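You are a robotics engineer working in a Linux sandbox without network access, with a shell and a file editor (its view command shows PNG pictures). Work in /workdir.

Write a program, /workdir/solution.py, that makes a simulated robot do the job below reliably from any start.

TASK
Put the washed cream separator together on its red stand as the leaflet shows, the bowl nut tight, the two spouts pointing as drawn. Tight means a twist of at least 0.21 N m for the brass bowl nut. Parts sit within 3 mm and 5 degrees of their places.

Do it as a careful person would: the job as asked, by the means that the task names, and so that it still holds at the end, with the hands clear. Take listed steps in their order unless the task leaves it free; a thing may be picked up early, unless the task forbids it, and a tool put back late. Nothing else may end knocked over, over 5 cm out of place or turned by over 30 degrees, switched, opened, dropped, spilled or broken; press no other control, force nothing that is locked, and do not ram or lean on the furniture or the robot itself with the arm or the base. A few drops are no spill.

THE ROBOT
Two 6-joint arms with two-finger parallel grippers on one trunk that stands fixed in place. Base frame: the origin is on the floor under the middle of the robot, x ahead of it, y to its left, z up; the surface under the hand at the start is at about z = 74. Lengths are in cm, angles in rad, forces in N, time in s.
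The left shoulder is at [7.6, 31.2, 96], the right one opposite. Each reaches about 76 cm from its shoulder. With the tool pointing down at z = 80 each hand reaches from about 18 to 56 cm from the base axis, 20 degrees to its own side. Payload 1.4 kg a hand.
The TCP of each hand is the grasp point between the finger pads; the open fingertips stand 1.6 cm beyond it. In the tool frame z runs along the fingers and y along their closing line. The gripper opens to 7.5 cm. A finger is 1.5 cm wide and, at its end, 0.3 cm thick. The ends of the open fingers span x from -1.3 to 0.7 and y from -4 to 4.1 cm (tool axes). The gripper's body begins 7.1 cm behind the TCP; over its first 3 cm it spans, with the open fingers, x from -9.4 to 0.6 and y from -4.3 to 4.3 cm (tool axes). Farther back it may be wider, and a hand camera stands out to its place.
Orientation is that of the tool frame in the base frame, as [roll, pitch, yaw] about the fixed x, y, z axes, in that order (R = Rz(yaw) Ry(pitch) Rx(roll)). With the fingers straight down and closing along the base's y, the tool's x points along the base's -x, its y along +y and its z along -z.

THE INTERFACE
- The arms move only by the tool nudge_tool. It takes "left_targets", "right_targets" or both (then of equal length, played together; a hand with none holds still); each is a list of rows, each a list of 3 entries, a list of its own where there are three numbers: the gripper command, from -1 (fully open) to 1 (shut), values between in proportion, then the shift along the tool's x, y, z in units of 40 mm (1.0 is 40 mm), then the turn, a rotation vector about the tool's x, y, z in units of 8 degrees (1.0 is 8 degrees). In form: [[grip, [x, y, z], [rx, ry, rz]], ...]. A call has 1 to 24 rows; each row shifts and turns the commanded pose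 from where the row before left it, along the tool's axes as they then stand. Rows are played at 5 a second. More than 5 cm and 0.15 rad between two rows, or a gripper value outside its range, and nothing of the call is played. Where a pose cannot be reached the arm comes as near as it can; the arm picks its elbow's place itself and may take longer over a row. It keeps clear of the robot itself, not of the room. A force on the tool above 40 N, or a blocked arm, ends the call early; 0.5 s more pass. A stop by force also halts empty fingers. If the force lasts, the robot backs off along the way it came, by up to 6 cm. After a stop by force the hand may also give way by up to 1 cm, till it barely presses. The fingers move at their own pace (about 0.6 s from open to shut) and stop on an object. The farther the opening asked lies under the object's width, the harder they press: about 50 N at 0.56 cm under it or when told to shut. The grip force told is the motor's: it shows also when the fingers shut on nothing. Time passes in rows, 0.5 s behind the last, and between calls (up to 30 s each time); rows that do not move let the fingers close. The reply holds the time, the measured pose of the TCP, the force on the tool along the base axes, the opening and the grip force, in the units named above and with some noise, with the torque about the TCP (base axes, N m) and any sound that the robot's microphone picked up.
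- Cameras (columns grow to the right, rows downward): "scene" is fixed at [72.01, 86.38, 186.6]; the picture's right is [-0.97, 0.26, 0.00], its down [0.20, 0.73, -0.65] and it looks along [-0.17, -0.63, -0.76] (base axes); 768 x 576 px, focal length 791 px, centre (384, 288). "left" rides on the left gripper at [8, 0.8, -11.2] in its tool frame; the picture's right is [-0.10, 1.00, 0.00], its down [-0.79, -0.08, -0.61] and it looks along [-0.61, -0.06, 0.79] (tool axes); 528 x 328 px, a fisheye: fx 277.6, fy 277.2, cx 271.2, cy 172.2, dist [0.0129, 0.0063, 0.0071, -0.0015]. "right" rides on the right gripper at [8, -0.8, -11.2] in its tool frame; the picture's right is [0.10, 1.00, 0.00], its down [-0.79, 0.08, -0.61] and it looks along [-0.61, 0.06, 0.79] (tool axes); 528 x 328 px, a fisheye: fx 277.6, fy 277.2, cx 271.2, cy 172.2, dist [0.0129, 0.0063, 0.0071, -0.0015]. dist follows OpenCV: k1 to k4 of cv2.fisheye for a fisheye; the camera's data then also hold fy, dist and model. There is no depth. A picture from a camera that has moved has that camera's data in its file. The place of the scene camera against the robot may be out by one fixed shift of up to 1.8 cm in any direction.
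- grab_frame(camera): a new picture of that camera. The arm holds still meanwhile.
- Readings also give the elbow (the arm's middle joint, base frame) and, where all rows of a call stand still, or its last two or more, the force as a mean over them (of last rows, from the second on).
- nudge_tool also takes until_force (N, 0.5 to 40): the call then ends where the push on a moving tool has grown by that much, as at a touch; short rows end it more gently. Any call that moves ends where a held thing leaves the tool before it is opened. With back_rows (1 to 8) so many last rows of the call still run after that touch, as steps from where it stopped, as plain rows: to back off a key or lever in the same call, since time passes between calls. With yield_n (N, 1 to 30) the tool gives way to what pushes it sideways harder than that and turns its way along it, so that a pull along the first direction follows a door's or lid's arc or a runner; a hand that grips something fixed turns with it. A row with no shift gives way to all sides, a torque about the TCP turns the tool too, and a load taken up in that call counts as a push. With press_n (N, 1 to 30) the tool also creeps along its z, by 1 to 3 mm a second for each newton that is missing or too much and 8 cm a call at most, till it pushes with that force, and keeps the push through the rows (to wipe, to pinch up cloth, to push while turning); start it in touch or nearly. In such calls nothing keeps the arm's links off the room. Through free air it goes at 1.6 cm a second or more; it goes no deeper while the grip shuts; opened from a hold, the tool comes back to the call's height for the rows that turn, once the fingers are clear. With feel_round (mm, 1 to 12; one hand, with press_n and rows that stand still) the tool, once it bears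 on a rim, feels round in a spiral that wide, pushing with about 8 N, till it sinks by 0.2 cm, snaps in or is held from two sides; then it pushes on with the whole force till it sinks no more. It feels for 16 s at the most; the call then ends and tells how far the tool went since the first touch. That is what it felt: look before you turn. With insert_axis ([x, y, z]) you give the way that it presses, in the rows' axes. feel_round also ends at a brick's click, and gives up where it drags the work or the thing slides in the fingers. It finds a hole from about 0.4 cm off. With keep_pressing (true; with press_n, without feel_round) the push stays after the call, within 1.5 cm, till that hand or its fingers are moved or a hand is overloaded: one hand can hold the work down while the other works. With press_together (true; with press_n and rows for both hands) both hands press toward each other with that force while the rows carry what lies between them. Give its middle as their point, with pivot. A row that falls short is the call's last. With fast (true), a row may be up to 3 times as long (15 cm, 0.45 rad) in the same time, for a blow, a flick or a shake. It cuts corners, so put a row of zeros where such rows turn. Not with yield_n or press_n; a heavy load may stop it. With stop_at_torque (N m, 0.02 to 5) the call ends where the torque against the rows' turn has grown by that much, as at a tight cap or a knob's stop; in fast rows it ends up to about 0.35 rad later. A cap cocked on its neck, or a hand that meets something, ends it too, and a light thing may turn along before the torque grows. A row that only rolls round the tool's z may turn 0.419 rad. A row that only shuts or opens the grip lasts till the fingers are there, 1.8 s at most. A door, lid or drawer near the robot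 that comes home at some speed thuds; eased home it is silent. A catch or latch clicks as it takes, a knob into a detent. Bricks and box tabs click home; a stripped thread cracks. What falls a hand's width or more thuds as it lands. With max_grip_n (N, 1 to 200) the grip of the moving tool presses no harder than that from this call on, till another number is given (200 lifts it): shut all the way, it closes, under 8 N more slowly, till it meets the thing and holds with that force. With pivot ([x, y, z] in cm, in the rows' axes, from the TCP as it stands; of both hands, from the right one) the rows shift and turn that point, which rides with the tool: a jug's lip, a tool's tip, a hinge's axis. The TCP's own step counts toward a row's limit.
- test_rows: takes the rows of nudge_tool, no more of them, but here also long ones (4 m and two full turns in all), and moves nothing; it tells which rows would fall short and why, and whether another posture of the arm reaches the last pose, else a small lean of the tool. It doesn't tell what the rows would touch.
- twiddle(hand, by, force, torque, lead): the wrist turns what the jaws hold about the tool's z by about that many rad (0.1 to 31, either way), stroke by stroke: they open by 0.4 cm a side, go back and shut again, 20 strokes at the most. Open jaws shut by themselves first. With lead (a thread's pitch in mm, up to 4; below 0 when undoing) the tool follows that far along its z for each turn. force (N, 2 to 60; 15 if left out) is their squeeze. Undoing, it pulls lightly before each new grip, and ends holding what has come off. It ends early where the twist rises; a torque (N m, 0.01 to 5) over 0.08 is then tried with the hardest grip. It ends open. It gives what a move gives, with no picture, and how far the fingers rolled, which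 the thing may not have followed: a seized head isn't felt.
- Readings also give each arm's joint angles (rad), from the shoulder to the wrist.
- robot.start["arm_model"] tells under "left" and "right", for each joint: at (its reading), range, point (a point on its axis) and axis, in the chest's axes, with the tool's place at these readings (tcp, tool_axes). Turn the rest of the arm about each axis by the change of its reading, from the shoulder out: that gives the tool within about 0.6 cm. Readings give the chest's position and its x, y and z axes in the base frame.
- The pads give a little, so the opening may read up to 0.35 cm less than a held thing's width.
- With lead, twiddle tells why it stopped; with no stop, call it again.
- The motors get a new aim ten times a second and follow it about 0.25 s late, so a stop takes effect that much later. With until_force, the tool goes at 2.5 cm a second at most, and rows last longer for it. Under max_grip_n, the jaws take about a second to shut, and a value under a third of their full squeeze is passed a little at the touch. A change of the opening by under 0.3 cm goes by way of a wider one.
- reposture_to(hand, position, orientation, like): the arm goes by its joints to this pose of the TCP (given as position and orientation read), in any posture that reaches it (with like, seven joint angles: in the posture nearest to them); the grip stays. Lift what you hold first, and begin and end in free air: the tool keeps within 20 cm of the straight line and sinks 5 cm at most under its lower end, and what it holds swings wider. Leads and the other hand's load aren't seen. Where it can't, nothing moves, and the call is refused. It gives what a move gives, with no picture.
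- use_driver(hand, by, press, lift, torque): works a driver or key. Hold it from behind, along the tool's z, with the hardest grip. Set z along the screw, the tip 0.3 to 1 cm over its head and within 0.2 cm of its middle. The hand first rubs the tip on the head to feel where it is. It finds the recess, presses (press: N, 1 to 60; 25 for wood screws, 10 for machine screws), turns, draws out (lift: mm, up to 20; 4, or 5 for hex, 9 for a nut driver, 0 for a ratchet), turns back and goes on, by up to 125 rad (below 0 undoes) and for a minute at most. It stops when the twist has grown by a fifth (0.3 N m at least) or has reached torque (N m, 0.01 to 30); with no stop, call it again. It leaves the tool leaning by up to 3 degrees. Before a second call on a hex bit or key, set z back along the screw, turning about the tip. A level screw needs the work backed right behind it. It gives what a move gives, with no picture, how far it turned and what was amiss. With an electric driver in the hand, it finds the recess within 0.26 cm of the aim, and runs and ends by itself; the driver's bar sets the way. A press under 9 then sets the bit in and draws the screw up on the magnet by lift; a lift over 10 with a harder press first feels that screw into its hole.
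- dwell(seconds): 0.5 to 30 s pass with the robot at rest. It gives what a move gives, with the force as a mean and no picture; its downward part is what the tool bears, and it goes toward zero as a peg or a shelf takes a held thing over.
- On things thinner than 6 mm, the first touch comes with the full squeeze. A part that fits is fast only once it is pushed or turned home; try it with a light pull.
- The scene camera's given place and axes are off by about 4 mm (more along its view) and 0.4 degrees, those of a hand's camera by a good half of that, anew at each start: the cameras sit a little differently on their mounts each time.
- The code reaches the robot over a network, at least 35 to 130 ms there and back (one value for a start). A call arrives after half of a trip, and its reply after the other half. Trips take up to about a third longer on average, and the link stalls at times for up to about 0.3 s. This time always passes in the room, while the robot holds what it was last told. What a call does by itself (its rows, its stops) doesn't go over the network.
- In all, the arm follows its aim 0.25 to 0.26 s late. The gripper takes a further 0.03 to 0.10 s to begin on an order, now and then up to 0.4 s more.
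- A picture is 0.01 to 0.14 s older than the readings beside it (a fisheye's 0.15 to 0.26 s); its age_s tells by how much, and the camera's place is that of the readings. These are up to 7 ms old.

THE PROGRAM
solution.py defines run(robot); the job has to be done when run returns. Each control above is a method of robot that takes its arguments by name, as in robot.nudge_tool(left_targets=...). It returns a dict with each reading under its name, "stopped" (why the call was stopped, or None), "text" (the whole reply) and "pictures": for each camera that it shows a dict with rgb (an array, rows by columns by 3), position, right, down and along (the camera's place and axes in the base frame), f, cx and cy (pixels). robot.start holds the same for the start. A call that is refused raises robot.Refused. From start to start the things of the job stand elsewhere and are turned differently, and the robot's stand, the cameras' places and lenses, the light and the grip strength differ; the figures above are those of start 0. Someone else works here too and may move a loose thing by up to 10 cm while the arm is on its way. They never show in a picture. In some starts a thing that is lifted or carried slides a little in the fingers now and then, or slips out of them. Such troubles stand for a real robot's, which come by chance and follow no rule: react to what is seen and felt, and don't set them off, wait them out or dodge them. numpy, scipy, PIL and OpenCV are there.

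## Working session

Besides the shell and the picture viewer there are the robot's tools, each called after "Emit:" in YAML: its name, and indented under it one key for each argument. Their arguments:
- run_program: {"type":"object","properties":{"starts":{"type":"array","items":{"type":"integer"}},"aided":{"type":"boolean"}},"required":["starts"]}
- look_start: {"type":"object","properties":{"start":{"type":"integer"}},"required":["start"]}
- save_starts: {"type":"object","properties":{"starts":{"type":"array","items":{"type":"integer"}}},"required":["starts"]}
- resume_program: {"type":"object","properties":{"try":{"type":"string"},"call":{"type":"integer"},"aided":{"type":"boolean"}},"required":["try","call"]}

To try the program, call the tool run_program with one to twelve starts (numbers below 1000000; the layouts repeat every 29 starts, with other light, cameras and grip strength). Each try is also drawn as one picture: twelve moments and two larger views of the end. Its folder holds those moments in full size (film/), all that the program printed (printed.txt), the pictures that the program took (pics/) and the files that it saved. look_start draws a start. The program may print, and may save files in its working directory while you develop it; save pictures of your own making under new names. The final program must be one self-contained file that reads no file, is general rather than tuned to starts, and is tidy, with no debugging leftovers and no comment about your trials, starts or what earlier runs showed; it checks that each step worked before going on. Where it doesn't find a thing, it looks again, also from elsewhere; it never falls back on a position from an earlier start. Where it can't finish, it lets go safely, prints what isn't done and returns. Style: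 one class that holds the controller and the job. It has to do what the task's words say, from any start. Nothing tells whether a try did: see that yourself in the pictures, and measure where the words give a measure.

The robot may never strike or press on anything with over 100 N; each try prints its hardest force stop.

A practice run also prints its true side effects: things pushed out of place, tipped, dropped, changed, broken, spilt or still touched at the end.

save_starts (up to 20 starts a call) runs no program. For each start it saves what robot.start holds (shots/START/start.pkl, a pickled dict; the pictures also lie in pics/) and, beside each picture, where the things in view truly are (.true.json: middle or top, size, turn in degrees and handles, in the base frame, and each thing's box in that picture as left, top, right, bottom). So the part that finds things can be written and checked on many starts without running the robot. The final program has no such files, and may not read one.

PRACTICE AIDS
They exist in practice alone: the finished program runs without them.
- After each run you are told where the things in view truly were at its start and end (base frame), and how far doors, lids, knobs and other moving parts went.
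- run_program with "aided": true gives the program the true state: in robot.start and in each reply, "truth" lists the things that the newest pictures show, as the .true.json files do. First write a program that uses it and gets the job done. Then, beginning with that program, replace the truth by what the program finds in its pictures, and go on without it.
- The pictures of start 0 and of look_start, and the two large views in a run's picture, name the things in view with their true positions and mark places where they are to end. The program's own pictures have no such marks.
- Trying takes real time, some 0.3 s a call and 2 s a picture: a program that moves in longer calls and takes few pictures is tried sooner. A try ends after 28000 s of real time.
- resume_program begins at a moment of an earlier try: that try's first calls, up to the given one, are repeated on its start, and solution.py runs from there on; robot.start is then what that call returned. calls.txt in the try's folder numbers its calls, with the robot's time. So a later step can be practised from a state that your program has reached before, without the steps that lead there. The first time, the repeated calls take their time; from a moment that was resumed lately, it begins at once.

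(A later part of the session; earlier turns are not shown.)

```bash
cd /workdir; cat src/b_vision.py
```

```text
# ---------------------------------------------------------------- shapes

def turned(*profile):
    """A solid of revolution; its (radius, height) profile runs out along the foot, up and in again."""
    profile = np.array(profile, float)
    sides = np.roll(profile, -1, 0) - profile
    bends = np.abs(wrap(azimuth(sides) - azimuth(np.roll(sides, 1, 0))))
    rims = np.flatnonzero((bends > 26 * DEG) & (profile[:, 0] > 0.25))
    filled = np.zeros((int(20 * profile[:, 1].max()) + 320, int(20 * profile[:, 0].max()) + 160), np.uint8)
    cv2.fillPoly(filled, [np.int32(np.round(20 * profile + [0, 160]))], 1)
    gaps = (cv2.distanceTransform(1 - filled, cv2.DIST_L2, 0) - cv2.distanceTransform(filled, cv2.DIST_L2, 0)) / 20
    return Record(profile=profile, sides=sides, rims=rims, radius=profile[:, 0].max(), height=profile[:, 1].max(),
                  gaps=gaps)


def gap_to(shape, points):
    """How far points in a solid's frame are from it, up to 8 cm."""
    column = np.minimum(20 * np.hypot(points[..., 0], points[..., 1]) + 0.5, shape.gaps.shape[1] - 1)
    return shape.gaps[np.clip(20 * points[..., 2] + 160.5, 0, len(shape.gaps) - 1).astype(int), column.astype(int)]


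SHAPES = {
    "stand": turned((0, 0), (7, 0), (7, .6), (6.6, .6), (6, 6.2), (5.92, 6.55), (5.72, 6.82), (5.4, 6.97), (5.1, 7),
                    (4.6, 7), (4.6, 7.6), (4.1, 7.6), (4.1, 7), (1.4, 7), (1.4, 7.8), (.33, 7.8), (.33, 8.5),
                    (.24, 8.72), (0, 8.8)),
    "base": turned((0, 0), (3.5, 0), (3.5, .8), (2.8, .8), (2.8, 1.15), (.6, 1.15), (.6, 8.26), (.42, 8.8),
                   (.31, 8.8), (.31, 7), (0, 7)),
    "ring": turned((2.9, .05), (3.25, .05), (3.25, .5), (2.9, .5)),
    "holder": turned((0, 0), (2.7, 0), (1.44, 1.8), (.89, 1.8), (.88, 4.3), (.8, 4.6), (.63, 4.6), (.63, 1), (0, 1)),
    "silver disc": turned((0, 0), (2.7, 0), (1.44, 1.8), (.94, 1.8), (.94, .2), (0, .2)),
    "brass disc": turned((0, 0), (2.7, 0), (1.44, 1.8), (1.24, 1.8), (1.24, 2.8), (.94, 2.8), (.94, .2), (0, .2)),
    "hood": turned((0, 0), (3.2, 0), (3.2, 2.8), (1.69, 5.25), (1.69, 6), (.6, 6), (.6, 4), (0, 4)),
    "nut": turned((.62, 0), (1.39, 0), (1.39, 1.3), (.62, 1.3)),
    "white spout": turned((4.7, 0), (5, 0), (5, 4.55), (5.8, 4.55), (5.8, 6.6), (5.5, 6.6), (5.5, 4.8), (4.2, 4.8),
                          (4.2, 5.45), (3.9, 5.5), (3.9, 4.5), (4.7, 4.5)),
    "yellow spout": turned((2.6, 0), (5.2, 0), (5.2, .62), (5.8, .62), (5.8, 4), (5.5, 4), (5.5, .92), (2.9, .92),
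                           (2.9, 1.5), (2.6, 1.5)),
    "chamber": turned((0, 0), (5.2, 0), (5.2, .62), (5.8, .62), (5.8, 3.6), (5.5, 3.6), (5.5, 1.04), (3.1, 1.04),
                      (3.1, 1.68), (2.8, 1.62), (2.8, 1.04), (0, 1.04)),
    "float": turned((0, 0), (2.4, 0), (2.6, .4), (2.6, 2), (0, 2)),
    "tank": turned((0, 0), (5.2, 0), (5.2, .6), (5.7, .6), (7.35, 2.58), (7.52, 3), (8.55, 8.39), (8.26, 8.5),
                   (7.24, 3.07), (7.07, 2.69), (5.44, 1.05), (1.1, 1.05), (1.1, 2.85), (.72, 2.85), (.6, 2.6),
                   (.6, .9), (0, .9)),
    "plug": turned((0, 0), (.55, 0), (.55, 7.6), (1.08, 7.6), (1.08, 9.5), (0, 9.5)),
}

# What some parts lie on when they are laid out: a peg of the drying board, its socket, or two rails.
PEG = turned((0, 0), (4.6, 0), (4.6, 1.3), (1.1, 1.3), (1.1, 4.3), (.7, 4.3), (.7, 5.2), (0, 5.2))
RESTS = {"silver disc": PEG, "brass disc": PEG,
         "plug": turned((0, 0), (4.6, 0), (4.6, 1.3), (1.05, 1.3), (1.05, 4.1), (0, 4.1)),
         "ring": turned((0, 0), (4.5, 0), (4.5, 1.1), (0, 1.1))}

# A spout's pipe: points along its axis, and its radius.
PIPES = {"white spout": (np.linspace((6.4, 0, 5.55), (11.2, 0, 4.95), 12), 0.78),
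         "yellow spout": (np.linspace((6.4, 0, 2.15), (11.2, 0, 1.5), 12), 0.7)}

# The ranges of redness, blueness and lightness against the table.
COLOURS = {
    "grey": ((.09, .19), (.07, .24), (-.8, 2)), "brass": ((.22, .52), (-1.6, -.35), (-1.2, 2)),
    "blue": ((-.8, -.12), (.35, 1), (-1.2, 1)), "orange": ((.6, 1.3), (-1, -.2), (-.8, 1)),
    "red": ((.45, 1.6), (0, .45), (-1.8, .3)), "black": ((0, .3), (-.02, .4), (-3, -.55)),
    "white": ((.08, .2), (0, .24), (-.15, 2)), "table": ((-.02, .02), (-.03, .03), (-.6, .4)),
}
LOOKS = {kind: Record(colour=colour, foot=foot) for kind, colour, foot in (
    ("stand", "red", 0), ("chamber", "blue", 0), ("yellow spout", "brass", 0), ("tank", "grey", 0),
    ("white spout", "grey", 0), ("float", "orange", 0), ("brass disc", "brass", 2.8), ("base", "grey", 0),
    ("hood", "grey", 0), ("silver disc", "grey", 2.8), ("holder", "grey", 0), ("ring", "black", 1.4),
    ("plug", "black", 1.7), ("nut", "brass", 0))}

# One finger as (x, outward from its pad, z) in tool axes: the lines that its camera sees, and its bulk.
FINGER_LINES = (np.array([(-3.18, 0, -2.2), (-2.02, 0, -.3), (-.32, 0, 1.65)]),
                np.array([(.6, .31, .98), (.65, .49, -.3), (.7, .68, -1.5), (.75, 1.39, -3.3), (.8, 1.95, -4.8)]))
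FINGER_FACES = ConvexHull([(.7, -.1, 1.75), (-.45, -.1, 1.75), (.7, .4, 1.75), (-2.2, -.1, -.2), (-6, -.1, -5),
                           (.9, -.1, -5), (.9, 2.2, -5), (-3, 2.2, -5)]).equations
PALM_FACES = ConvexHull([(x, y, z) for x in (-9.4, 1.2) for y in (-6.5, 6.5) for z in (-8, -4.6)]).equations


def behind_turned(shape, points, eye):
    """Whether the solid stands between each point and the eye, all in its own frame."""
    length = np.linalg.norm(eye - points, axis=1, keepdims=True)
    way = (eye - points) / length
    rise = np.where(np.abs(shape.sides[:, 1]) < 1e-3, 1e-3, shape.sides[:, 1])
    slope = shape.sides[:, 0] / rise
    radius, growth = shape.profile[:, 0] + slope * (points[:, 2:] - shape.profile[:, 1]), slope * way[:, 2:]
    a = (way[:, :2] ** 2).sum(1, keepdims=True) - growth ** 2 + 1e-12
    b = (points[:, :2] * way[:, :2]).sum(1, keepdims=True) - radius * growth
    square = b * b - a * ((points[:, :2] ** 2).sum(1, keepdims=True) - radius ** 2)
    t = (np.array([-1, 1])[:, None, None] * np.sqrt(np.maximum(square, 0)) - b) / a
    share = (points[:, 2:] + t * way[:, 2:] - shape.profile[:, 1]) / rise
    return ((square > 0) & (t > 0.06) & (t < length) & (share >= 0) & (share <= 1)).any((0, 2))


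def behind_convex(faces, points, eye):
    start = points @ faces[:, :3].T + faces[:, 3]
    end = faces[:, :3] @ eye + faces[:, 3]
    crossing = start / np.where(np.abs(start - end) < 1e-9, 1e-9, start - end)
    enter = np.where(start > end, crossing, 0).max(1)
    leave = np.where(start > end, 1, crossing).min(1)
    return np.maximum(enter, 0) < np.minimum(leave, 1)


def behind_gripper(width, points, eye):
    """Whether palm or fingers hide points given in tool axes."""
    hidden = behind_convex(PALM_FACES, points, eye)
    for mirror in np.array([(1, 1, 1), (1, -1, 1)]):
        pad = np.array([0, width / 2, 0])
        hidden |= behind_convex(FINGER_FACES, points * mirror - pad, eye * mirror - pad)
    return hidden


def turned_outline(shape, eye, spacing):
    """Points along the rims and silhouette that the eye sees, with their directions, in the solid's frame."""
    points, directions, facing = [], [], azimuth(eye)
    for radius, height in shape.profile[shape.rims]:
        count = max(8, int(2 * np.pi * radius / spacing))
        angles = facing + np.arange(count) * 2 * np.pi / count
        points.append(radius * heading(angles) + height * UP)
        directions.append(heading(angles + np.pi / 2))
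    for (radius, height), (widening, rise) in zip(shape.profile, shape.sides):
        if rise < 0.25 or radius == 0:
            continue
        cosine = (radius + widening / rise * (eye[2] - height)) / (np.hypot(eye[0], eye[1]) + 1e-6)
        if abs(cosine) < 1:
            count = max(1, int(np.hypot(widening, rise) / spacing))
            shares = (np.arange(count)[:, None] + 0.5) / count
            for out in heading(facing + np.array([-1, 1]) * np.arccos(cosine)):
                points.append((radius + shares * widening) * out + (height + shares * rise) * UP)
                directions.append(np.tile(unit(widening * out + rise * UP), (count, 1)))
    points, directions = np.vstack(points), np.vstack(directions)
    seen = ~behind_turned(shape, points + 0.02 * unit(points * [1, 1, 0]) * (directions[:, 2:] != 0), eye)
    return points[seen], directions[seen]


def mark_outline(kind, eyes):
    """The mark that shows which way a thing faces: the stand's label or a spout's pipe, both along its x.

    For each eye, gives its outline with directions, points on it and points beside it, in the thing's frame.
    """
    if kind == "stand":
        def on_side(angles, heights):
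            return (6.75 - 0.107 * heights)[:, None] * heading(angles * DEG) + heights[:, None] * UP
        ends, heights = np.repeat([-1.0, 1.0], 12), np.tile(np.linspace(3.3, 5, 12), 2)
        mark = [on_side(33.5 * ends, heights), np.tile(UP, (24, 1)), on_side(ends * np.tile([31, 29, 15], 8), heights),
                on_side(ends * np.tile([36, 38, 42], 8), heights)]
        return np.broadcast_to(np.array(mark)[:, None], (4, len(eyes), 24, 3))
    axis, radius = PIPES[kind]
    axis, along = np.vstack([axis, axis]), unit(axis[-1] - axis[0])
    aside = radius * unit(cross(along, eyes[:, None] - axis)) * np.repeat([-1, 1], 12)[:, None]
    return np.array([axis + aside, along + 0 * aside, axis + 0.5 * aside, axis + 1.6 * aside])


def finger_outline(width):
    points, directions = [], []
    for line in FINGER_LINES:
        for start, end in zip(line, line[1:]):
            count = int(np.linalg.norm(end - start) / 0.15)
            shares = (np.arange(count)[:, None] + 0.5) / count
            for mirror in np.array([(1, 1, 1), (1, -1, 1)]):
                points.append((start + shares * (end - start) + [0, width / 2, 0]) * mirror)
                directions.append(np.tile(unit(end - start) * mirror, (count, 1)))
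    return np.vstack(points), np.vstack(directions)


# ---------------------------------------------------------------- pictures

def picture_pose(picture):
    axes = np.array([picture["right"], picture["down"], picture["along"]]).T
    return pose(picture["position"], Rotation.from_matrix(axes).as_matrix())


def make_view(picture):
    """A picture with its lens, its tones evened out, and its edge strength in eight directions."""
    tones = np.sqrt(picture["rgb"].astype(np.float32) + 4)
    tones *= 10 / np.median(tones)
    soft = cv2.GaussianBlur(tones, (0, 0), 1.0)
    dx, dy = cv2.Sobel(soft, cv2.CV_32F, 1, 0) / 8, cv2.Sobel(soft, cv2.CV_32F, 0, 1) / 8
    slopes = np.array([norm(dx * np.cos(a) + dy * np.sin(a)) for a in np.arange(8) * np.pi / 8])
    edges = np.maximum(slopes - np.roll(slopes, 4, 0), 0)
    return Record(rgb=picture["rgb"], tones=cv2.GaussianBlur(tones, (0, 0), 0.6), edges=edges / (edges + 0.2),
                  size=np.array(tones.shape[1::-1]), focal=np.array([picture["f"], picture.get("fy", picture["f"])]),
                  centre=np.array([picture["cx"], picture["cy"]]) - 0.5, fisheye=picture.get("dist"),
                  given=picture_pose(picture), pose=picture_pose(picture), colours={}, fits={}, found={})


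def seen(view, thing):
    """True if the view showed the thing, False if it was missing there, None if it was out of sight."""
    return view.found.get(thing.slot.start)


def project(view, points):
    local = (points - view.pose[:3, 3]) @ view.pose[:3, :3]
    if view.fisheye is None:
        return local[..., :2] / np.maximum(local[..., 2:], 1e-3) * view.focal + view.centre
    off_axis = np.hypot(local[..., 0], local[..., 1]) + 1e-9
    angle = np.arctan2(off_axis, local[..., 2])
    bent = angle * np.polyval([*view.fisheye[::-1], 1], angle ** 2)
    return local[..., :2] * (bent / off_axis)[..., None] * view.focal + view.centre


def in_picture(view, pixels, border=4):
    return ((pixels > border) & (pixels < view.size - 1 - border)).all(-1)


def sample(image, pixels):
    """The image between its pixels; pixels is a table of (column, row)."""
    return cv2.remap(image, pixels.astype(np.float32), None, cv2.INTER_LINEAR, borderMode=cv2.BORDER_REPLICATE)


def edge_strength(view, pixels, normals):
    direction = np.round(azimuth(normals) * 8 / np.pi).astype(int) % 8
    pixels = np.clip(np.round(pixels).astype(int), 0, view.size - 1)
    return view.edges[direction, pixels[..., 1], pixels[..., 0]]


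def outline_in(view, points, directions):
    """Where an outline falls in the picture, its normals there, and how its pixels follow a shift."""
    pixels = project(view, points)
    flow = np.stack([project(view, points + 0.01 * axis) - pixels for axis in np.eye(3)], -1) / 0.01
    along = unit(np.einsum("nij,nj->ni", flow, directions))
    return pixels, along[:, ::-1] * [-1, 1], flow


def nearest_edges(view, pixels, normals, width):
    """How far along each normal the likeliest edge lies, and how clear it is (0 to 1)."""
    offsets = np.arange(-width - 1, width + 1.01, 0.5)
    line = pixels[:, None] + normals[:, None] * offsets[:, None]
    along = (normals[:, ::-1] * [-1, 1])[:, None]
    tones = sum(sample(view.tones, line + k * along) for k in (-1, 0, 1)) / 3
    slope = norm(tones[:, 2:] - tones[:, :-2])
    left, middle, right, offsets = slope[:, :-2], slope[:, 1:-1], slope[:, 2:], offsets[2:-2]
    merit = ((middle >= right) & (middle > left)) * middle / (middle + 0.4) * np.exp(-1.4 * (offsets / width) ** 2)
    best = np.arange(len(pixels)), merit.argmax(1)
    left, middle, right, found = left[best], middle[best], right[best], merit[best] > 0
    distance = offsets[best[1]] + 0.25 * (left - right) / np.minimum(left - 2 * middle + right, -1e-6)
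    return distance * found, found * middle ** 2 / (middle ** 2 + 0.09)


def body_flow(view, points, directions, origin):
    """An outline's pixels and normals, and how they follow a shift of the body and a turn about its origin."""
    pixels, normals, flow = outline_in(view, points, directions)
    flow = np.concatenate([flow, cross((points - origin)[:, None], flow)], -1)
    return pixels, normals, flow, np.einsum("ni,nij->nj", normals, flow)


def best_step(view, points, directions, origin, spread):
    """The step within the given covariance that lays an outline best onto the picture's edges."""
    thin = slice(None, None, max(1, len(points) // 100))
    pixels, normals, flow, slopes = body_flow(view, points[thin], directions[thin], origin)
    root = np.linalg.cholesky(spread)
    gains, axes = np.linalg.eigh(root.T @ slopes.T @ slopes @ root / len(slopes))
    counts = np.minimum(2.5 * np.sqrt(np.maximum(gains[2:], 0)), (2, 5, 14, 20)).astype(int)
    grid = np.stack(np.meshgrid(*[np.arange(-n, n + 1) * 3 / (n + 0.5) for n in counts]), -1).reshape(-1, 4)
    grid = grid[(grid ** 2).sum(1) < 10]
    steps = grid @ (root @ axes[:, 2:]).T
    moved = pixels + (steps @ flow.reshape(-1, 6).T).reshape(len(steps), -1, 2)
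    return steps[np.argmax(60 * edge_strength(view, moved, normals).mean(1) - 0.5 * (grid ** 2).sum(1))]


def fit_outline(view, trace, start, spread):
    """Fits a body's pose to the picture, from a guess and its covariance; None if too little shows.

    trace(pose) gives the body's visible outline. The score is the share of it that lies on edges.
    """
    points, directions = trace(start)
    if len(points) < 16:
        return None
    stiffness = np.linalg.inv(spread)
    step = best_step(view, points, directions, start[:3, 3], spread)
    for width in (4, 4, 3, 2.5, 2, 1.5):
        found = stepped(start, step)
        points, directions = trace(found)
        if len(points) < 16:
            return None
        pixels, normals, _, slopes = body_flow(view, points, directions, found[:3, 3])
        distance, clarity = nearest_edges(view, pixels, normals, width)
        weights = clarity / (1 + (distance / (0.3 * width)) ** 2) / (0.15 + len(points) / 400)
        covariance = np.linalg.inv(stiffness + slopes.T @ (slopes * weights[:, None]))
        step = step + covariance @ (slopes.T @ (weights * distance) - stiffness @ step)
    score = np.mean(edge_strength(view, pixels, normals) * np.exp(-0.5 * (distance / 0.8) ** 2) * (clarity > 0))
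    return Record(pose=stepped(start, step), step=step, covariance=covariance, score=score, points=len(points),
                  surprise=step @ stiffness @ step)


def tints(view):
    """Redness, blueness and lightness of each pixel against those of the green table."""
    logs = np.log(cv2.GaussianBlur(view.rgb.astype(np.float32), (0, 0), 0.8) + 6)
    values = np.stack([logs[..., 0] - logs[..., 1], logs[..., 2] - logs[..., 1], logs[..., 1]], -1)
    pixels = project(view, np.mgrid[25:70, -45:45, TABLE:TABLE + 1].reshape(3, -1).T)
    table = sample(values, pixels[None])[0][in_picture(view, pixels)]
    green = table[(table[:, 0] < -0.02) & (table[:, 1] < -0.05)]
    if len(green) < 50:
        return values - np.float32([-0.14, -0.22, np.median(values[..., 2])])
    alike = norm((green[:, None] - green[::10]) * [1, 1, 0.15]) < 0.05
    return values - np.median(green[alike[:, alike.sum(0).argmax()]], 0)


def colour_map(view, colour):
    """How well each pixel fits the colour, from 0 to 1."""
    if not view.colours:
        view.tints = tints(view)
    if colour not in view.colours:
        low, high = np.float32(COLOURS[colour]).T
        beyond = np.maximum(np.maximum(low - view.tints, view.tints - high), 0) / np.float32([0.05, 0.05, 0.2])
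        view.colours[colour] = np.exp(-0.5 * (beyond ** 2).sum(-1))
    return view.colours[colour]


def surface_points(shape, count):
    """Points spread evenly over a solid."""
    areas = np.r_[0, np.cumsum(norm(shape.sides) * (shape.profile + shape.sides / 2)[:, 0])]
    marks = np.interp((np.arange(count) + 0.5) / count, areas / areas[-1], np.arange(len(areas)))
    radius, height = (shape.profile[marks.astype(int)] + (marks % 1)[:, None] * shape.sides[marks.astype(int)]).T
    return radius[:, None] * heading(2.4 * np.arange(count)) + height[:, None] * UP


def outer_points(kind):
    """Points over a part, its rims and its pipe."""
    shape = SHAPES[kind]
    rims = [radius * heading(np.arange(12) * np.pi / 6) + height * UP
            for radius, height in shape.profile[[1, shape.profile[:, 0].argmax()]]]
    return np.vstack([surface_points(shape, 30), *rims, *PIPES.get(kind, ())[:1]])


def colour_share(view, colours, places, points):
    return np.concatenate([sample(colours, project(view, part[:, None] + points)).mean(1)
                           for part in np.array_split(places, len(places) // 9999 + 1)])


def likeness(view, colours, shape, places):
    """How much the picture looks like this solid standing at each of these neighbouring places."""
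    eye = view.pose[:3, 3] - places.mean(0)
    inside, right, turns = 0.95 * surface_points(shape, 40), unit(cross(UP, eye)), np.arange(6)[:, None, None]
    beside = (inside + 0.7 * (np.cos(turns) * right + np.sin(turns) * cross(unit(eye), right))).reshape(-1, 3)
    beside = np.vstack([beside[~behind_turned(shape, 2 * beside - eye, eye)], (shape.radius + 1) * right])
    beside = beside[::max(1, len(beside) // 24)]
    points, directions = turned_outline(shape, eye, max(0.2, shape.radius / 5))
    normals = outline_in(view, points + places.mean(0), directions)[1]
    pixels = project(view, places[:, None] + points)
    edges = (edge_strength(view, pixels, normals) * in_picture(view, pixels)).mean(1)
    return edges + 0.4 * (colour_share(view, colours, places, inside) - colour_share(view, colours, places, beside))


def likely_places(view, kind, foot, is_free):
    """The free places within reach where the picture looks like a thing of this kind, the likeliest first."""
    shape, colours = SHAPES[kind], colour_map(view, LOOKS[kind].colour)
    grid = np.mgrid[10:92:0.9, -100:85:0.9, :1].reshape(3, -1).T + (TABLE + foot) * UP
    grid = grid[(np.hypot(grid[:, 0] - 6, np.abs(grid[:, 1]) - 30) < 86) & is_free(grid)
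                & in_picture(view, project(view, grid + shape.height / 2 * UP))
                & (norm(grid - view.pose[:3, 3]) < view.focal[0] / 3.9)]
    if not len(grid):
        return []
    inside = colour_share(view, colours, grid, 0.8 * surface_points(shape, 16))
    around = colour_share(view, colours, grid, (shape.radius + 1.5) * heading(np.arange(12) * np.pi / 6))
    grid = grid[(inside > 0.3) & (around < inside + 0.1) & (around < 0.8)]
    blocks, fine = (grid[:, :2] // 4.5) @ [100, 1], np.mgrid[-0.3:0.4:0.3, -0.3:0.4:0.3, :1].reshape(3, -1).T
    found = []
    for block in np.unique(blocks):
        places = (grid[blocks == block, None] + fine).reshape(-1, 3)
        merits = likeness(view, colours, shape, places)
        found.append(Record(merit=merits.max(), place=places[merits.argmax()]))
    return sorted(found, key=lambda find: -find.merit)
```

```bash
cd /workdir; cat src/c_filter.py
```

```text
# ---------------------------------------------------------------- the parts and how they go together

def grip(width, opening, floor, band, force, wall=0.0, slant=0.0, steepest=np.pi / 2, dislike=0.0):
    """A way to hold a part: across its middle, or by its wall at the given radius.

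    The fingertips end floor above the part's foot, and the pads bear band above them.
    Tilted by more than steepest, the hand's camera sees too little of the part.
    """
    return Record(width=width, opening=opening, floor=floor, band=band, force=force, wall=wall, slant=slant,
                  steepest=steepest, dislike=dislike)


DISC_GRIPS = (grip(5.35, 7, -.6, .7, 12), grip(5.3, 7, .05, .15, 8, dislike=3))
GRIPS = {
    "base": (grip(1.2, 4, 2.2, 1.4, 200), grip(1.2, 4, 5.6, 1.4, 200)),
    "ring": (grip(6.5, 7.5, .05, .3, 12, steepest=46 * DEG),),
    "holder": (grip(1.78, 4.5, 2.1, 1.1, 20),),
    "silver disc": DISC_GRIPS,
    "brass disc": DISC_GRIPS,
    "hood": (grip(6.4, 7.5, .8, 1, 25), grip(3.38, 5.5, 5.2, .45, 25, dislike=0.3)),
    "nut": (grip(2.86, 4.4, .42, .6, 20),),
    "white spout": (grip(.32, 1.5, 5.1, .9, 200, wall=5.64),),
    "yellow spout": (grip(.32, 2, 1.9, 1.2, 200, wall=5.64),),
    "chamber": (grip(.32, 2, 1.7, 1.1, 200, wall=5.64),),
    "float": (grip(5.2, 6.6, .85, .65, 15),),
    "tank": (grip(.25, 2.2, 6.2, 1.3, 200, wall=8.25, slant=10.5 * DEG),),
    "plug": (grip(2.16, 4, 7.7, 1, 25, steepest=46 * DEG),),
}
FLANGE_GRIP = grip(6.9, 7.5, .05, .6, 200)
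FINGERTIP = np.array([0.5, 0.0, 1.6])
NUT_HOME, NUT_PITCH, NUT_TWIST, NUT_GRIP = 15.1, 0.15, 0.42, 54


def fitting(kind, onto, gates, seat, drop=0.0, turn=None, snug=False, sway=3 * DEG):
    """One step of the leaflet. Heights are those of the part's foot over the table.

    At each gate the part begins to pass something; it is let go drop above its seat.
    turn is the direction of its pipe, counted from that of the stand's label.
    A snug part has to be worked into its seat. Seated, it seems to lean by sway at the most.
    """
    return Record(kind=kind, onto=onto, gates=gates, seat=seat, drop=drop, turn=turn, snug=snug, sway=sway)


LEAFLET = (
    fitting("base", "stand", (8.8,), 7.8),
    fitting("ring", "base", (16.6, 9.0), 8.6, drop=0.1, snug=True),
    fitting("holder", "base", (16.6, 14.8), 9.0),
    *(fitting("silver disc", "base", (16.6, 14.8, 11.9), 9.0 + 0.385 * n, drop=0.5) for n in range(1, 7)),
    fitting("brass disc", "base", (16.6, 14.8), 11.7, drop=0.5),
    fitting("hood", "base", (16.6, 11.8), 9.1),
    fitting("nut", "base", (16.6,), 16.0),
    fitting("white spout", "stand", (16.6, 7.6), 7.0, drop=0.1, turn=-90 * DEG),
    fitting("yellow spout", "white spout", (16.6, 13.6), 13.0, drop=0.1, turn=90 * DEG),
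    fitting("chamber", "yellow spout", (17.0,), 16.4, drop=0.1),
    fitting("float", "chamber", (20.0, 18.1), 17.4, drop=0.1),
    fitting("tank", "chamber", (20.0,), 19.4, drop=0.1),
    fitting("plug", "tank", (27.9, 22.3), 20.4, drop=0.3, sway=12 * DEG),
)
NEEDED = Counter(["stand"] + [step.kind for step in LEAFLET])
INNER_PARTS = ("holder", "silver disc", "brass disc")
STACKED_PARTS = ("white spout", "yellow spout", "chamber", "tank")
LARGE_PARTS = (*STACKED_PARTS, "base", "plug")
AWKWARD, IMPOSSIBLE = 3.0, 45.0
TILTS = np.r_[0:45:5, 45:78:2.5] * DEG
BEARINGS = np.arange(36) * 10 * DEG
LOOKOUTS = (((0, 22, 24), (-35, 18, 30), (0, 3, 30), (40, 18, 30)), ((15, 30, 12), (-20, 25, 15), (55, 20, 20)))


def grip_poses(way, short=0.0):
    """The tool in a part's frame for each tilt (and side of a wall), stopping short of its middle by so much."""
    slope = np.tan(TILTS) + 1e-6
    behind = np.minimum(way.band * slope, 2.2)
    ahead = np.minimum(way.band / slope, np.cos(TILTS) + (way.band - np.sin(TILTS)) * np.tan(42 * DEG - TILTS))
    tips = np.outer((behind - ahead) / 2, heading(0.0)) - way.band * UP
    aside = np.sqrt(max(way.wall ** 2 - short ** 2, 0))
    return np.concatenate([pose([-short, side * aside, way.floor + way.band], spin([-side * way.slant, 0, 0]))
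                           @ pose(tips, tool_axes(0, TILTS)) @ pose(-FINGERTIP)
                           for side in ((-1, 1) if way.wall else (0,))])


def lift_for(thing):
    """How far a thing has to rise to come clear of what it lies on."""
    if thing.fitted:
        return thing.fitted.gates[0] + 2 - thing.fitted.seat
    return max(RESTS[thing.kind].height - LOOKS[thing.kind].foot + 1 if thing.kind in RESTS else 0, 2.5)


class Mishap(Exception):
    """A step went wrong and has to be tried again."""


class Unfinished(Exception):
    """The job cannot be finished."""


# ---------------------------------------------------------------- the robot and its job

# The filter's state: for each arm its joint errors, the tilt of its root, the error of its camera's
# mount, a slack that changes from place to place, and how far a held part has slid in its fingers;
# then the fixed camera's error; then the places of the things.
ARM_SPREAD = np.r_[[1.0 * DEG] * 3, [3 * DEG] * 3, 0, .003, .003, .012, .012, 0, [2.0] * 3, [.4 * DEG] * 3,
                   [.25] * 3, [.3 * DEG] * 3, [.08] * 3, [.13 * DEG] * 3, [0] * 6]
SHIFT, ROOT, MOUNT, SLACK, SLIDE = slice(12, 15), slice(15, 18), slice(18, 24), slice(24, 30), slice(30, 36)
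STATE = {"left": slice(0, 36), "right": slice(36, 72), "scene": slice(72, 78)}
SLIDE_SPREAD = np.array([0.2, 0.12, 0.2, 2 * DEG, 4 * DEG, 2 * DEG])
SCENE_SPREAD = np.r_[[1.0] * 3, [.45 * DEG] * 3]


class Assembler:
    """Finds the parts, moves the arms and puts the separator together."""

    def __init__(self, robot):
        self.robot = robot
        self.readings = robot.start
        self.state = np.zeros(STATE["scene"].stop)
        self.spread = np.diag(np.r_[ARM_SPREAD, ARM_SPREAD, SCENE_SPREAD] ** 2)
        self.things = []
        self.rests = []
        self.failures = []
        self.bare_table = np.zeros(len(SPOTS), bool)
        self.arms = {}
        for hand in HANDS:
            reading = self.reading(hand)
            mount = inverse(reading) @ picture_pose(robot.start["pictures"][hand])
            self.arms[hand] = Record(aim=reading, lead=np.zeros(6), grip=-1.0, mount=mount, looked_from=reading,
                                     held=None, grasp=None, way=None, hold_seen=False)
            # However the joints are off, the fingertips lie close to where they are read.
            nudged = self.tool(hand, errors=1e-4 * np.eye(len(ARM_SPREAD)))
            slopes = np.zeros((3, len(self.state)))
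            slopes[:, STATE[hand]] = step_between(reading, nudged)[:, :3].T / 1e-4
            doubt = slopes @ self.spread @ slopes.T + 0.7 ** 2 * np.eye(3)
            self.spread -= self.spread @ slopes.T @ np.linalg.solve(doubt, slopes @ self.spread)

    # ------------------------------------------------------------ where things are

    def reading(self, hand):
        axes = Rotation.from_euler("xyz", self.readings[hand + "_orientation"]).as_matrix()
        return pose(self.readings[hand + "_position"], axes)

    def width(self, hand):
        return self.readings[hand + "_width"]

    def tool(self, hand, reading=None, errors=None):
        """Where the tool truly is when it reads so."""
        reading = self.reading(hand) if reading is None else reading
        errors = self.state[STATE[hand]] if errors is None else errors
        joints = joints_for(hand, reading)[0]
        bent = arm_chain(hand, joints + joint_errors(hand, joints, errors))[0]
        root = pose(arm_base(hand), spin(errors[..., ROOT])) @ pose(-arm_base(hand))
        return stepped(root @ bent, errors[..., SLACK])

    def joints(self, hand, tool, rounds=12):
        """The joint readings that truly bring the tool to this pose, and the spare reach."""
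        errors = self.state[STATE[hand]]
        tool = pose(arm_base(hand), spin(-errors[ROOT])) @ pose(-arm_base(hand)) @ stepped(tool, -errors[SLACK])
        true, spare = joints_for(hand, tool)
        joints, shifted_spare = joints_for(hand, pose(-errors[SHIFT]) @ tool)
        joints = joints - errors[:6]
        for _ in range(rounds):
            joints[..., 2] = np.maximum(joints[..., 2], 0.2)
            joints += 0.7 * (true - joints - joint_errors(hand, joints, errors))
        return joints, np.minimum(spare, 2 * shifted_spare - spare)

    def camera_pose(self, view, errors=None):
        errors = self.state[STATE[view.camera]] if errors is None else errors
        if view.camera == "scene":
            return stepped(view.given, errors)
        mount = self.arms[view.camera].mount
        return self.tool(view.camera, view.given @ inverse(mount), errors) @ stepped(mount, errors[..., MOUNT])

    def named(self, kind):
        return [thing for thing in self.things if thing.kind == kind]

    def same(self, thing):
        """This record's own entry for a thing out of an imagined scene, or the other way round."""
        return next(other for other in self.things if other.slot == thing.slot)

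    def waiting(self, kind):
        """The things of this kind that are still to be fitted, the nearest first."""
        return sorted((thing for thing in self.named(kind) if not thing.fitted),
                      key=lambda thing: min(level_gap(self.place(thing), arm_base(hand)) for hand in HANDS))

    def holder(self, thing):
        return next((hand for hand in HANDS if self.arms[hand].held is thing), None)

    def standing(self):
        return [thing for thing in self.things if not self.holder(thing)]

    def place(self, thing):
        return self.state[thing.slot]

    def hold(self, hand, errors=None):
        """The pose of the held part in the tool's frame."""
        errors = self.state[STATE[hand]] if errors is None else errors
        return stepped(np.eye(4), errors[..., SLIDE]) @ self.arms[hand].grasp

    def thing_pose(self, thing):
        """The pose of a thing's foot; its x runs toward its label or pipe."""
        hand = self.holder(thing)
        return self.tool(hand) @ self.hold(hand) if hand else pose(self.place(thing), spin(thing.yaw * UP))

    def fade(self, hand, part, kept, spread):
        """Keeps only this share of what is known about a part of an arm's state, and adds this doubt."""
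        slot = np.arange(len(self.state))[STATE[hand]][part]
        self.state[slot] *= kept
        self.spread[slot] *= kept
        self.spread[:, slot] *= kept
        self.spread[slot, slot] += spread ** 2

    def add_thing(self, kind, place, spread):
        size = len(self.state)
        thing = Record(kind=kind, slot=slice(size, size + 3), shape=SHAPES[kind], yaw=0.0, yaw_doubt=np.pi,
                       wobble=0.0, home=place, fitted=None, seated=None,
                       resting=kind in RESTS and place[2] > TABLE + 1)
        self.state, self.spread = np.pad(self.state, (0, 3)), np.pad(self.spread, (0, 3))
        self.things.append(thing)
        self.set_place(thing, place, spread)
        return thing

    def forget(self, thing):
        self.things = [other for other in self.things if other is not thing]

    def set_place(self, thing, place, spread, carrier=None):
        """Starts a thing's place anew; standing on a carrier, it shares the doubt about that one's place."""
        self.state[thing.slot] = place
        self.spread[thing.slot] = self.spread[carrier.slot] if carrier else 0
        self.spread[:, thing.slot] = self.spread[:, carrier.slot] if carrier else 0
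        self.spread[thing.slot, thing.slot] += np.diag(np.square(spread))

    def doubt(self, thing, aside, height=0.0):
        """Allows for a thing having been shifted by about so much."""
        self.spread[thing.slot, thing.slot] += np.diag([aside, aside, height]) ** 2

    def assume(self, thing, target):
        """Notes that a thing has left its place, and with a target that it now stands there."""
        if thing.resting:
            self.rests.append((RESTS[thing.kind], np.r_[self.place(thing)[:2], TABLE]))
        thing.resting, thing.seated = False, None
        thing.fitted = target.step if target and target.carrier else None
        if target:
            doubt = (0.07, 0.07, 0.15) if target.carrier else (0.5, 0.5, 0.15)
            self.set_place(thing, [*self.centre(target)[:2], TABLE + target.seat], doubt, target.carrier)

    def imagined(self):
        """A copy of the scene as it is known, to try out later steps on."""
        twin = copy(self)
        twin.state, twin.spread, twin.rests = self.state.copy(), self.spread.copy(), list(self.rests)
        twin.things = [copy(thing) for thing in self.things]
        return twin

    def all_rests(self):
        """The shapes and places of the pegs and rails, whether their parts are still on them or not."""
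        return self.rests + [(RESTS[t.kind], np.r_[self.place(t)[:2], TABLE]) for t in self.things if t.resting]

    # ------------------------------------------------------------ learning from pictures

    def behind_arms(self, view, points):
        """Which points are out of the picture, or behind an arm."""
        eye = view.pose[:3, 3]
        hidden = ~in_picture(view, project(view, points))
        lengths = np.linalg.norm(points - eye, axis=1, keepdims=True)
        for hand, (tool, width) in view.hands.items():
            if hand == view.camera:
                to_tool = inverse(tool)
                hidden |= behind_gripper(width, transform(to_tool, points), transform(to_tool, eye)[0])
            else:
                centres, radii = view.spheres[hand]
                along = (points - eye) / lengths @ (centres - eye).T
                aside = ((centres - eye) ** 2).sum(1) - along ** 2
                hidden |= ((aside < (radii + 0.3) ** 2) & (along > 0) & (along < lengths)).any(1)
        return hidden

    def hidden(self, view, points, but):
        """Which points are out of sight, not counting what this thing hides."""
        eye = view.pose[:3, 3]
        hidden, rays = self.behind_arms(view, points), unit(points - eye)
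        for other in self.things:
            if other is not but:
                frame = self.thing_pose(other)
                middle = transform(frame, other.shape.height / 2 * UP)[0] - eye
                size = np.hypot(other.shape.radius, other.shape.height / 2)
                near = ~hidden & (middle @ middle - (rays @ middle) ** 2 < size ** 2)
                if near.any():
                    back = inverse(frame)
                    hidden[near] = behind_turned(other.shape, transform(back, points[near]), transform(back, eye)[0])
        return hidden

    def tracer(self, view, thing):
        """A function that gives the visible outline of this thing at a pose."""
        def trace(frame):
            eye = transform(inverse(frame), view.pose[:3, 3])[0]
            points, directions = turned_outline(thing.shape, eye, 3 * np.linalg.norm(eye) / view.focal[0])
            points, directions = transform(frame, points), directions @ frame[:3, :3].T
            seen = ~self.hidden(view, points, thing) & ((points[:, 2] > TABLE + 4.2) | (thing.kind != "plug"))
            return points[seen], directions[seen]
        return trace

    def absorb(self, view, fit, slopes, spread):
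        """Updates the filter from a fit whose guess depended on the state by slopes and had this covariance."""
        gain = self.spread @ slopes.T @ np.linalg.inv(spread)
        self.state = self.state + gain @ fit.step
        self.spread = self.spread - gain @ (spread - fit.covariance) @ gain.T
        self.locate(view)

    def locate(self, view):
        """Sets where the camera and the arms were when the picture was taken."""
        view.pose = self.camera_pose(view)
        view.hands = {hand: (self.tool(hand, reading), width) for hand, (reading, width) in view.readings.items()}
        view.spheres = {hand: arm_spheres(hand, *view.hands[hand])[:2] for hand in HANDS}

    def camera_slopes(self, view, point):
        """How a body at this point seems to shift and turn in the view as the state changes."""
        errors = self.state[STATE[view.camera]]
        moves = step_between(view.pose, self.camera_pose(view, errors + 1e-4 * np.eye(len(errors)))) / 1e-4
        moves[:, :3] += cross(moves[:, 3:], point - view.pose[:3, 3])
        slopes = np.zeros((6, len(self.state)))
        slopes[:, STATE[view.camera]] = -moves.T
        return slopes

    def measure(self, view, thing):
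        """Fits a thing's outline near where it is believed to be; None if too little shows or is known."""
        frame, hand = self.thing_pose(thing), self.holder(thing)
        slopes = self.camera_slopes(view, frame[:3, 3])
        if hand:
            errors = self.state[STATE[hand]] + 1e-4 * np.eye(len(ARM_SPREAD))
            nudged = self.tool(hand, errors=errors) @ self.hold(hand, errors)
            slopes[:, STATE[hand]] += step_between(frame, nudged).T / 1e-4
        else:
            slopes[:3, thing.slot] = np.eye(3)
        away = frame[:3, 3] - view.pose[:3, 3]
        depth = 0.01 * away @ away / view.focal[0] / np.sqrt(thing.shape.radius) + 0.002
        noise = np.diag(np.r_[[0.015 + 0.2 * np.linalg.norm(away) / view.focal[0]] * 3,
                              [0.5 * DEG + thing.wobble] * 2, 0.5 * DEG] ** 2)
        noise[:3, :3] += np.outer(unit(away), unit(away)) * (4 * depth) ** 2
        spread = slopes @ self.spread @ slopes.T + noise
        across = cross(np.eye(3), unit(away))
        doubt = np.sqrt(np.linalg.eigvalsh(across @ spread[:3, :3] @ across.T)[-1])
        if doubt > 0.5 * thing.shape.radius + 0.3 and thing.kind != "stand" and hand != view.camera:
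            return None
        fit = fit_outline(view, self.tracer(view, thing), frame, spread)
        if fit is None or fit.points < 30 + 30 * min(doubt, 2):
            return None
        fit.slopes, fit.prior, fit.good = slopes, spread, fit.score > 0.28 + 0.05 * min(doubt, 1) and fit.surprise < 25
        return fit

    def sight(self, view, thing):
        """Looks for a thing where it is believed to be; True if it is there, None if out of sight."""
        fit = view.fits[thing.slot.start] = self.measure(view, thing)
        if fit and fit.good:
            self.absorb(view, fit, fit.slopes, fit.prior)
        return fit and bool(fit.good)

    def sight_mark(self, view, thing):
        """Measures which way a thing's label or pipe points; True if it shows."""
        frame, eye = self.thing_pose(thing), view.pose[:3, 3]

        def marks(frames):
            eyes = transform(inverse(frames), eye)[:, 0]
            mark = mark_outline(thing.kind, eyes)
            points, _, on, beside = transform(frames, mark)
            hidden = behind_turned(thing.shape, mark[0].reshape(-1, 3), np.repeat(eyes, mark.shape[2], 0))
            shown = ~(hidden | self.hidden(view, points.reshape(-1, 3), thing)).reshape(len(frames), -1)
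            return points, mark[1] @ np.swapaxes(frames[:, :3, :3], 1, 2), on, beside, shown

        def trace(frame):
            points, directions, _, _, shown = marks(frame[None])
            return points[shown], directions[shown]

        turns = wrap(np.arange(240) * 1.5 * DEG)
        frames = frame @ pose(axes=spin(turns[:, None] * UP))
        points, directions, on, beside, shown = marks(frames)
        pixels, normals, _ = outline_in(view, points.reshape(-1, 3), directions.reshape(-1, 3))
        colours = colour_map(view, "brass" if thing.kind == "yellow spout" else "white")
        merits = (edge_strength(view, pixels, normals).reshape(shown.shape)
                  + 0.6 * (sample(colours, project(view, on)) - sample(colours, project(view, beside))))
        merits = (merits * shown).mean(1)
        expected = np.abs(turns) < 3 * thing.yaw_doubt + 4 * DEG
        if shown[0].mean() > 0.7 and merits.max() > merits[expected].max() + 0.25:
            thing.yaw_doubt, expected = np.pi, True
        best = np.argmax(merits * expected)
        spread = np.diag(np.r_[[0.04] * 3, 0.4 * DEG, 0.4 * DEG, 3 * DEG] ** 2)
        fit = merits[best] > 0.6 and fit_outline(view, trace, frames[best], spread)
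        if not fit or fit.score < 0.35:
            return False
        turn, doubt = wrap(azimuth(fit.pose[:3, 0]) - azimuth(frame[:3, 0])), fit.covariance[5, 5] + (0.6 * DEG) ** 2
        gain = thing.yaw_doubt ** 2 / (thing.yaw_doubt ** 2 + doubt)
        thing.yaw, thing.yaw_doubt = thing.yaw + gain * turn, max(np.sqrt(gain * doubt), 0.5 * DEG)
        if self.holder(thing):
            self.arms[self.holder(thing)].grasp @= pose(axes=spin(gain * turn * UP))
        return True

    def sight_held(self, view):
        """Measures how the held part lies in the fingers, even if it has slid or swung; True if it is seen there."""
        hand, held = view.camera, self.arms[view.camera].held
        state, spread, best = self.state, self.spread, Record(merit=0, fit=None, state=self.state, spread=self.spread)
        way = self.arms[hand].way
        sinks = np.arange(0, min(2.1, held.shape.height - way.floor if way.floor > 0 else 0.1))
        guesses = [(0, 0, 0.5)] + [(sink, swing, 2) for swing in (0, -16, 16, -34, 34) for sink in sinks]
        for sink, swing, looseness in guesses:
            self.state, self.spread = state.copy(), spread.copy()
            self.state[STATE[hand]][SLIDE] += np.r_[-sink * self.tool(hand)[2, :3], 0, swing * DEG, 0]
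            self.fade(hand, SLIDE, 1, looseness * SLIDE_SPREAD)
            fit = self.measure(view, held)
            merit = (fit.score - 0.2 - 0.04 * (looseness + sink)) * np.sqrt(fit.points) if fit and fit.good else 0
            if merit > best.merit:
                best = Record(merit=merit, fit=fit, state=self.state, spread=self.spread)
            if merit and fit.score > 0.45 + 0.05 * looseness:
                break
        self.state, self.spread, view.fits[held.slot.start] = best.state, best.spread, best.fit
        if best.fit:
            self.absorb(view, best.fit, best.fit.slopes, best.fit.prior)
        return bool(best.fit)

    def find_fingers(self, view):
        """Learns from the fingers in the picture how the camera sits on its hand."""
        hand = view.camera
        tool = self.tool(hand)
        points, directions = finger_outline(self.width(hand))
        slopes = self.camera_slopes(view, tool[:3, 3])
        slopes[:, :STATE[hand].start + MOUNT.start] = slopes[:, STATE[hand].start + MOUNT.stop:] = 0
        spread = slopes @ self.spread @ slopes.T + np.diag(np.r_[[0.02] * 3, [0.3 * DEG] * 3] ** 2)
        fit = fit_outline(view, lambda frame: (transform(frame, points), directions @ frame[:3, :3].T), tool, spread)
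        if fit.score > 0.3:
            self.absorb(view, fit, slopes, spread)

    def take_view(self, camera, picture=None):
        """Takes a picture; an arm's slack is the less known the farther it has moved."""
        view = make_view(picture or self.robot.grab_frame(camera=camera)["pictures"][camera])
        view.camera = camera
        view.readings = {hand: (self.reading(hand), self.width(hand)) for hand in HANDS}
        if camera in HANDS:
            arm = self.arms[camera]
            moved = step_between(arm.looked_from, self.reading(camera))
            arm.looked_from = self.reading(camera)
            kept = np.exp(-np.linalg.norm(moved[:3]) / 25 - np.linalg.norm(moved[3:]) - 0.02)
            self.fade(camera, SLACK, kept, np.sqrt(1 - kept ** 2) * ARM_SPREAD[SLACK])
        self.locate(view)
        return view

    def examine(self, view, things):
        """Measures the places of these things, and again if that has shifted the camera far."""
        spread = self.spread
        for _ in range(3):
            self.spread = spread
            self.locate(view)
            before = view.pose
            for thing in sorted(things, key=lambda t: (t.kind != "stand", -t.shape.radius)):
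                if np.linalg.norm(self.thing_pose(thing)[:3, 3] - view.pose[:3, 3]) < view.focal[0] / 3.6:
                    view.found[thing.slot.start] = self.sight(view, thing)
            if np.linalg.norm(step_between(before, view.pose)[3:]) < 1.2 * DEG:
                break
        for thing in things:
            if seen(view, thing) and thing.kind in ("stand", *PIPES):
                self.sight_mark(view, thing)

    def look(self, camera, also=()):
        """Takes a picture and learns from it where arm, held part and the things in view are.

        The inner parts of the bowl look too much alike to serve as landmarks, unless they are asked for.
        """
        view = self.take_view(camera)
        held = self.arms[camera].held if camera in HANDS else None
        if held:
            view.found[held.slot.start] = self.sight_held(view)
        elif camera in HANDS and self.width(camera) > 7.3:
            self.find_fingers(view)
        self.examine(view, [thing for thing in self.things if thing is not held
                            and not (thing.fitted and thing.kind in INNER_PARTS and thing not in also)])
        if held and held.kind in PIPES and seen(view, held):
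            self.sight_mark(view, held)
        return view
```

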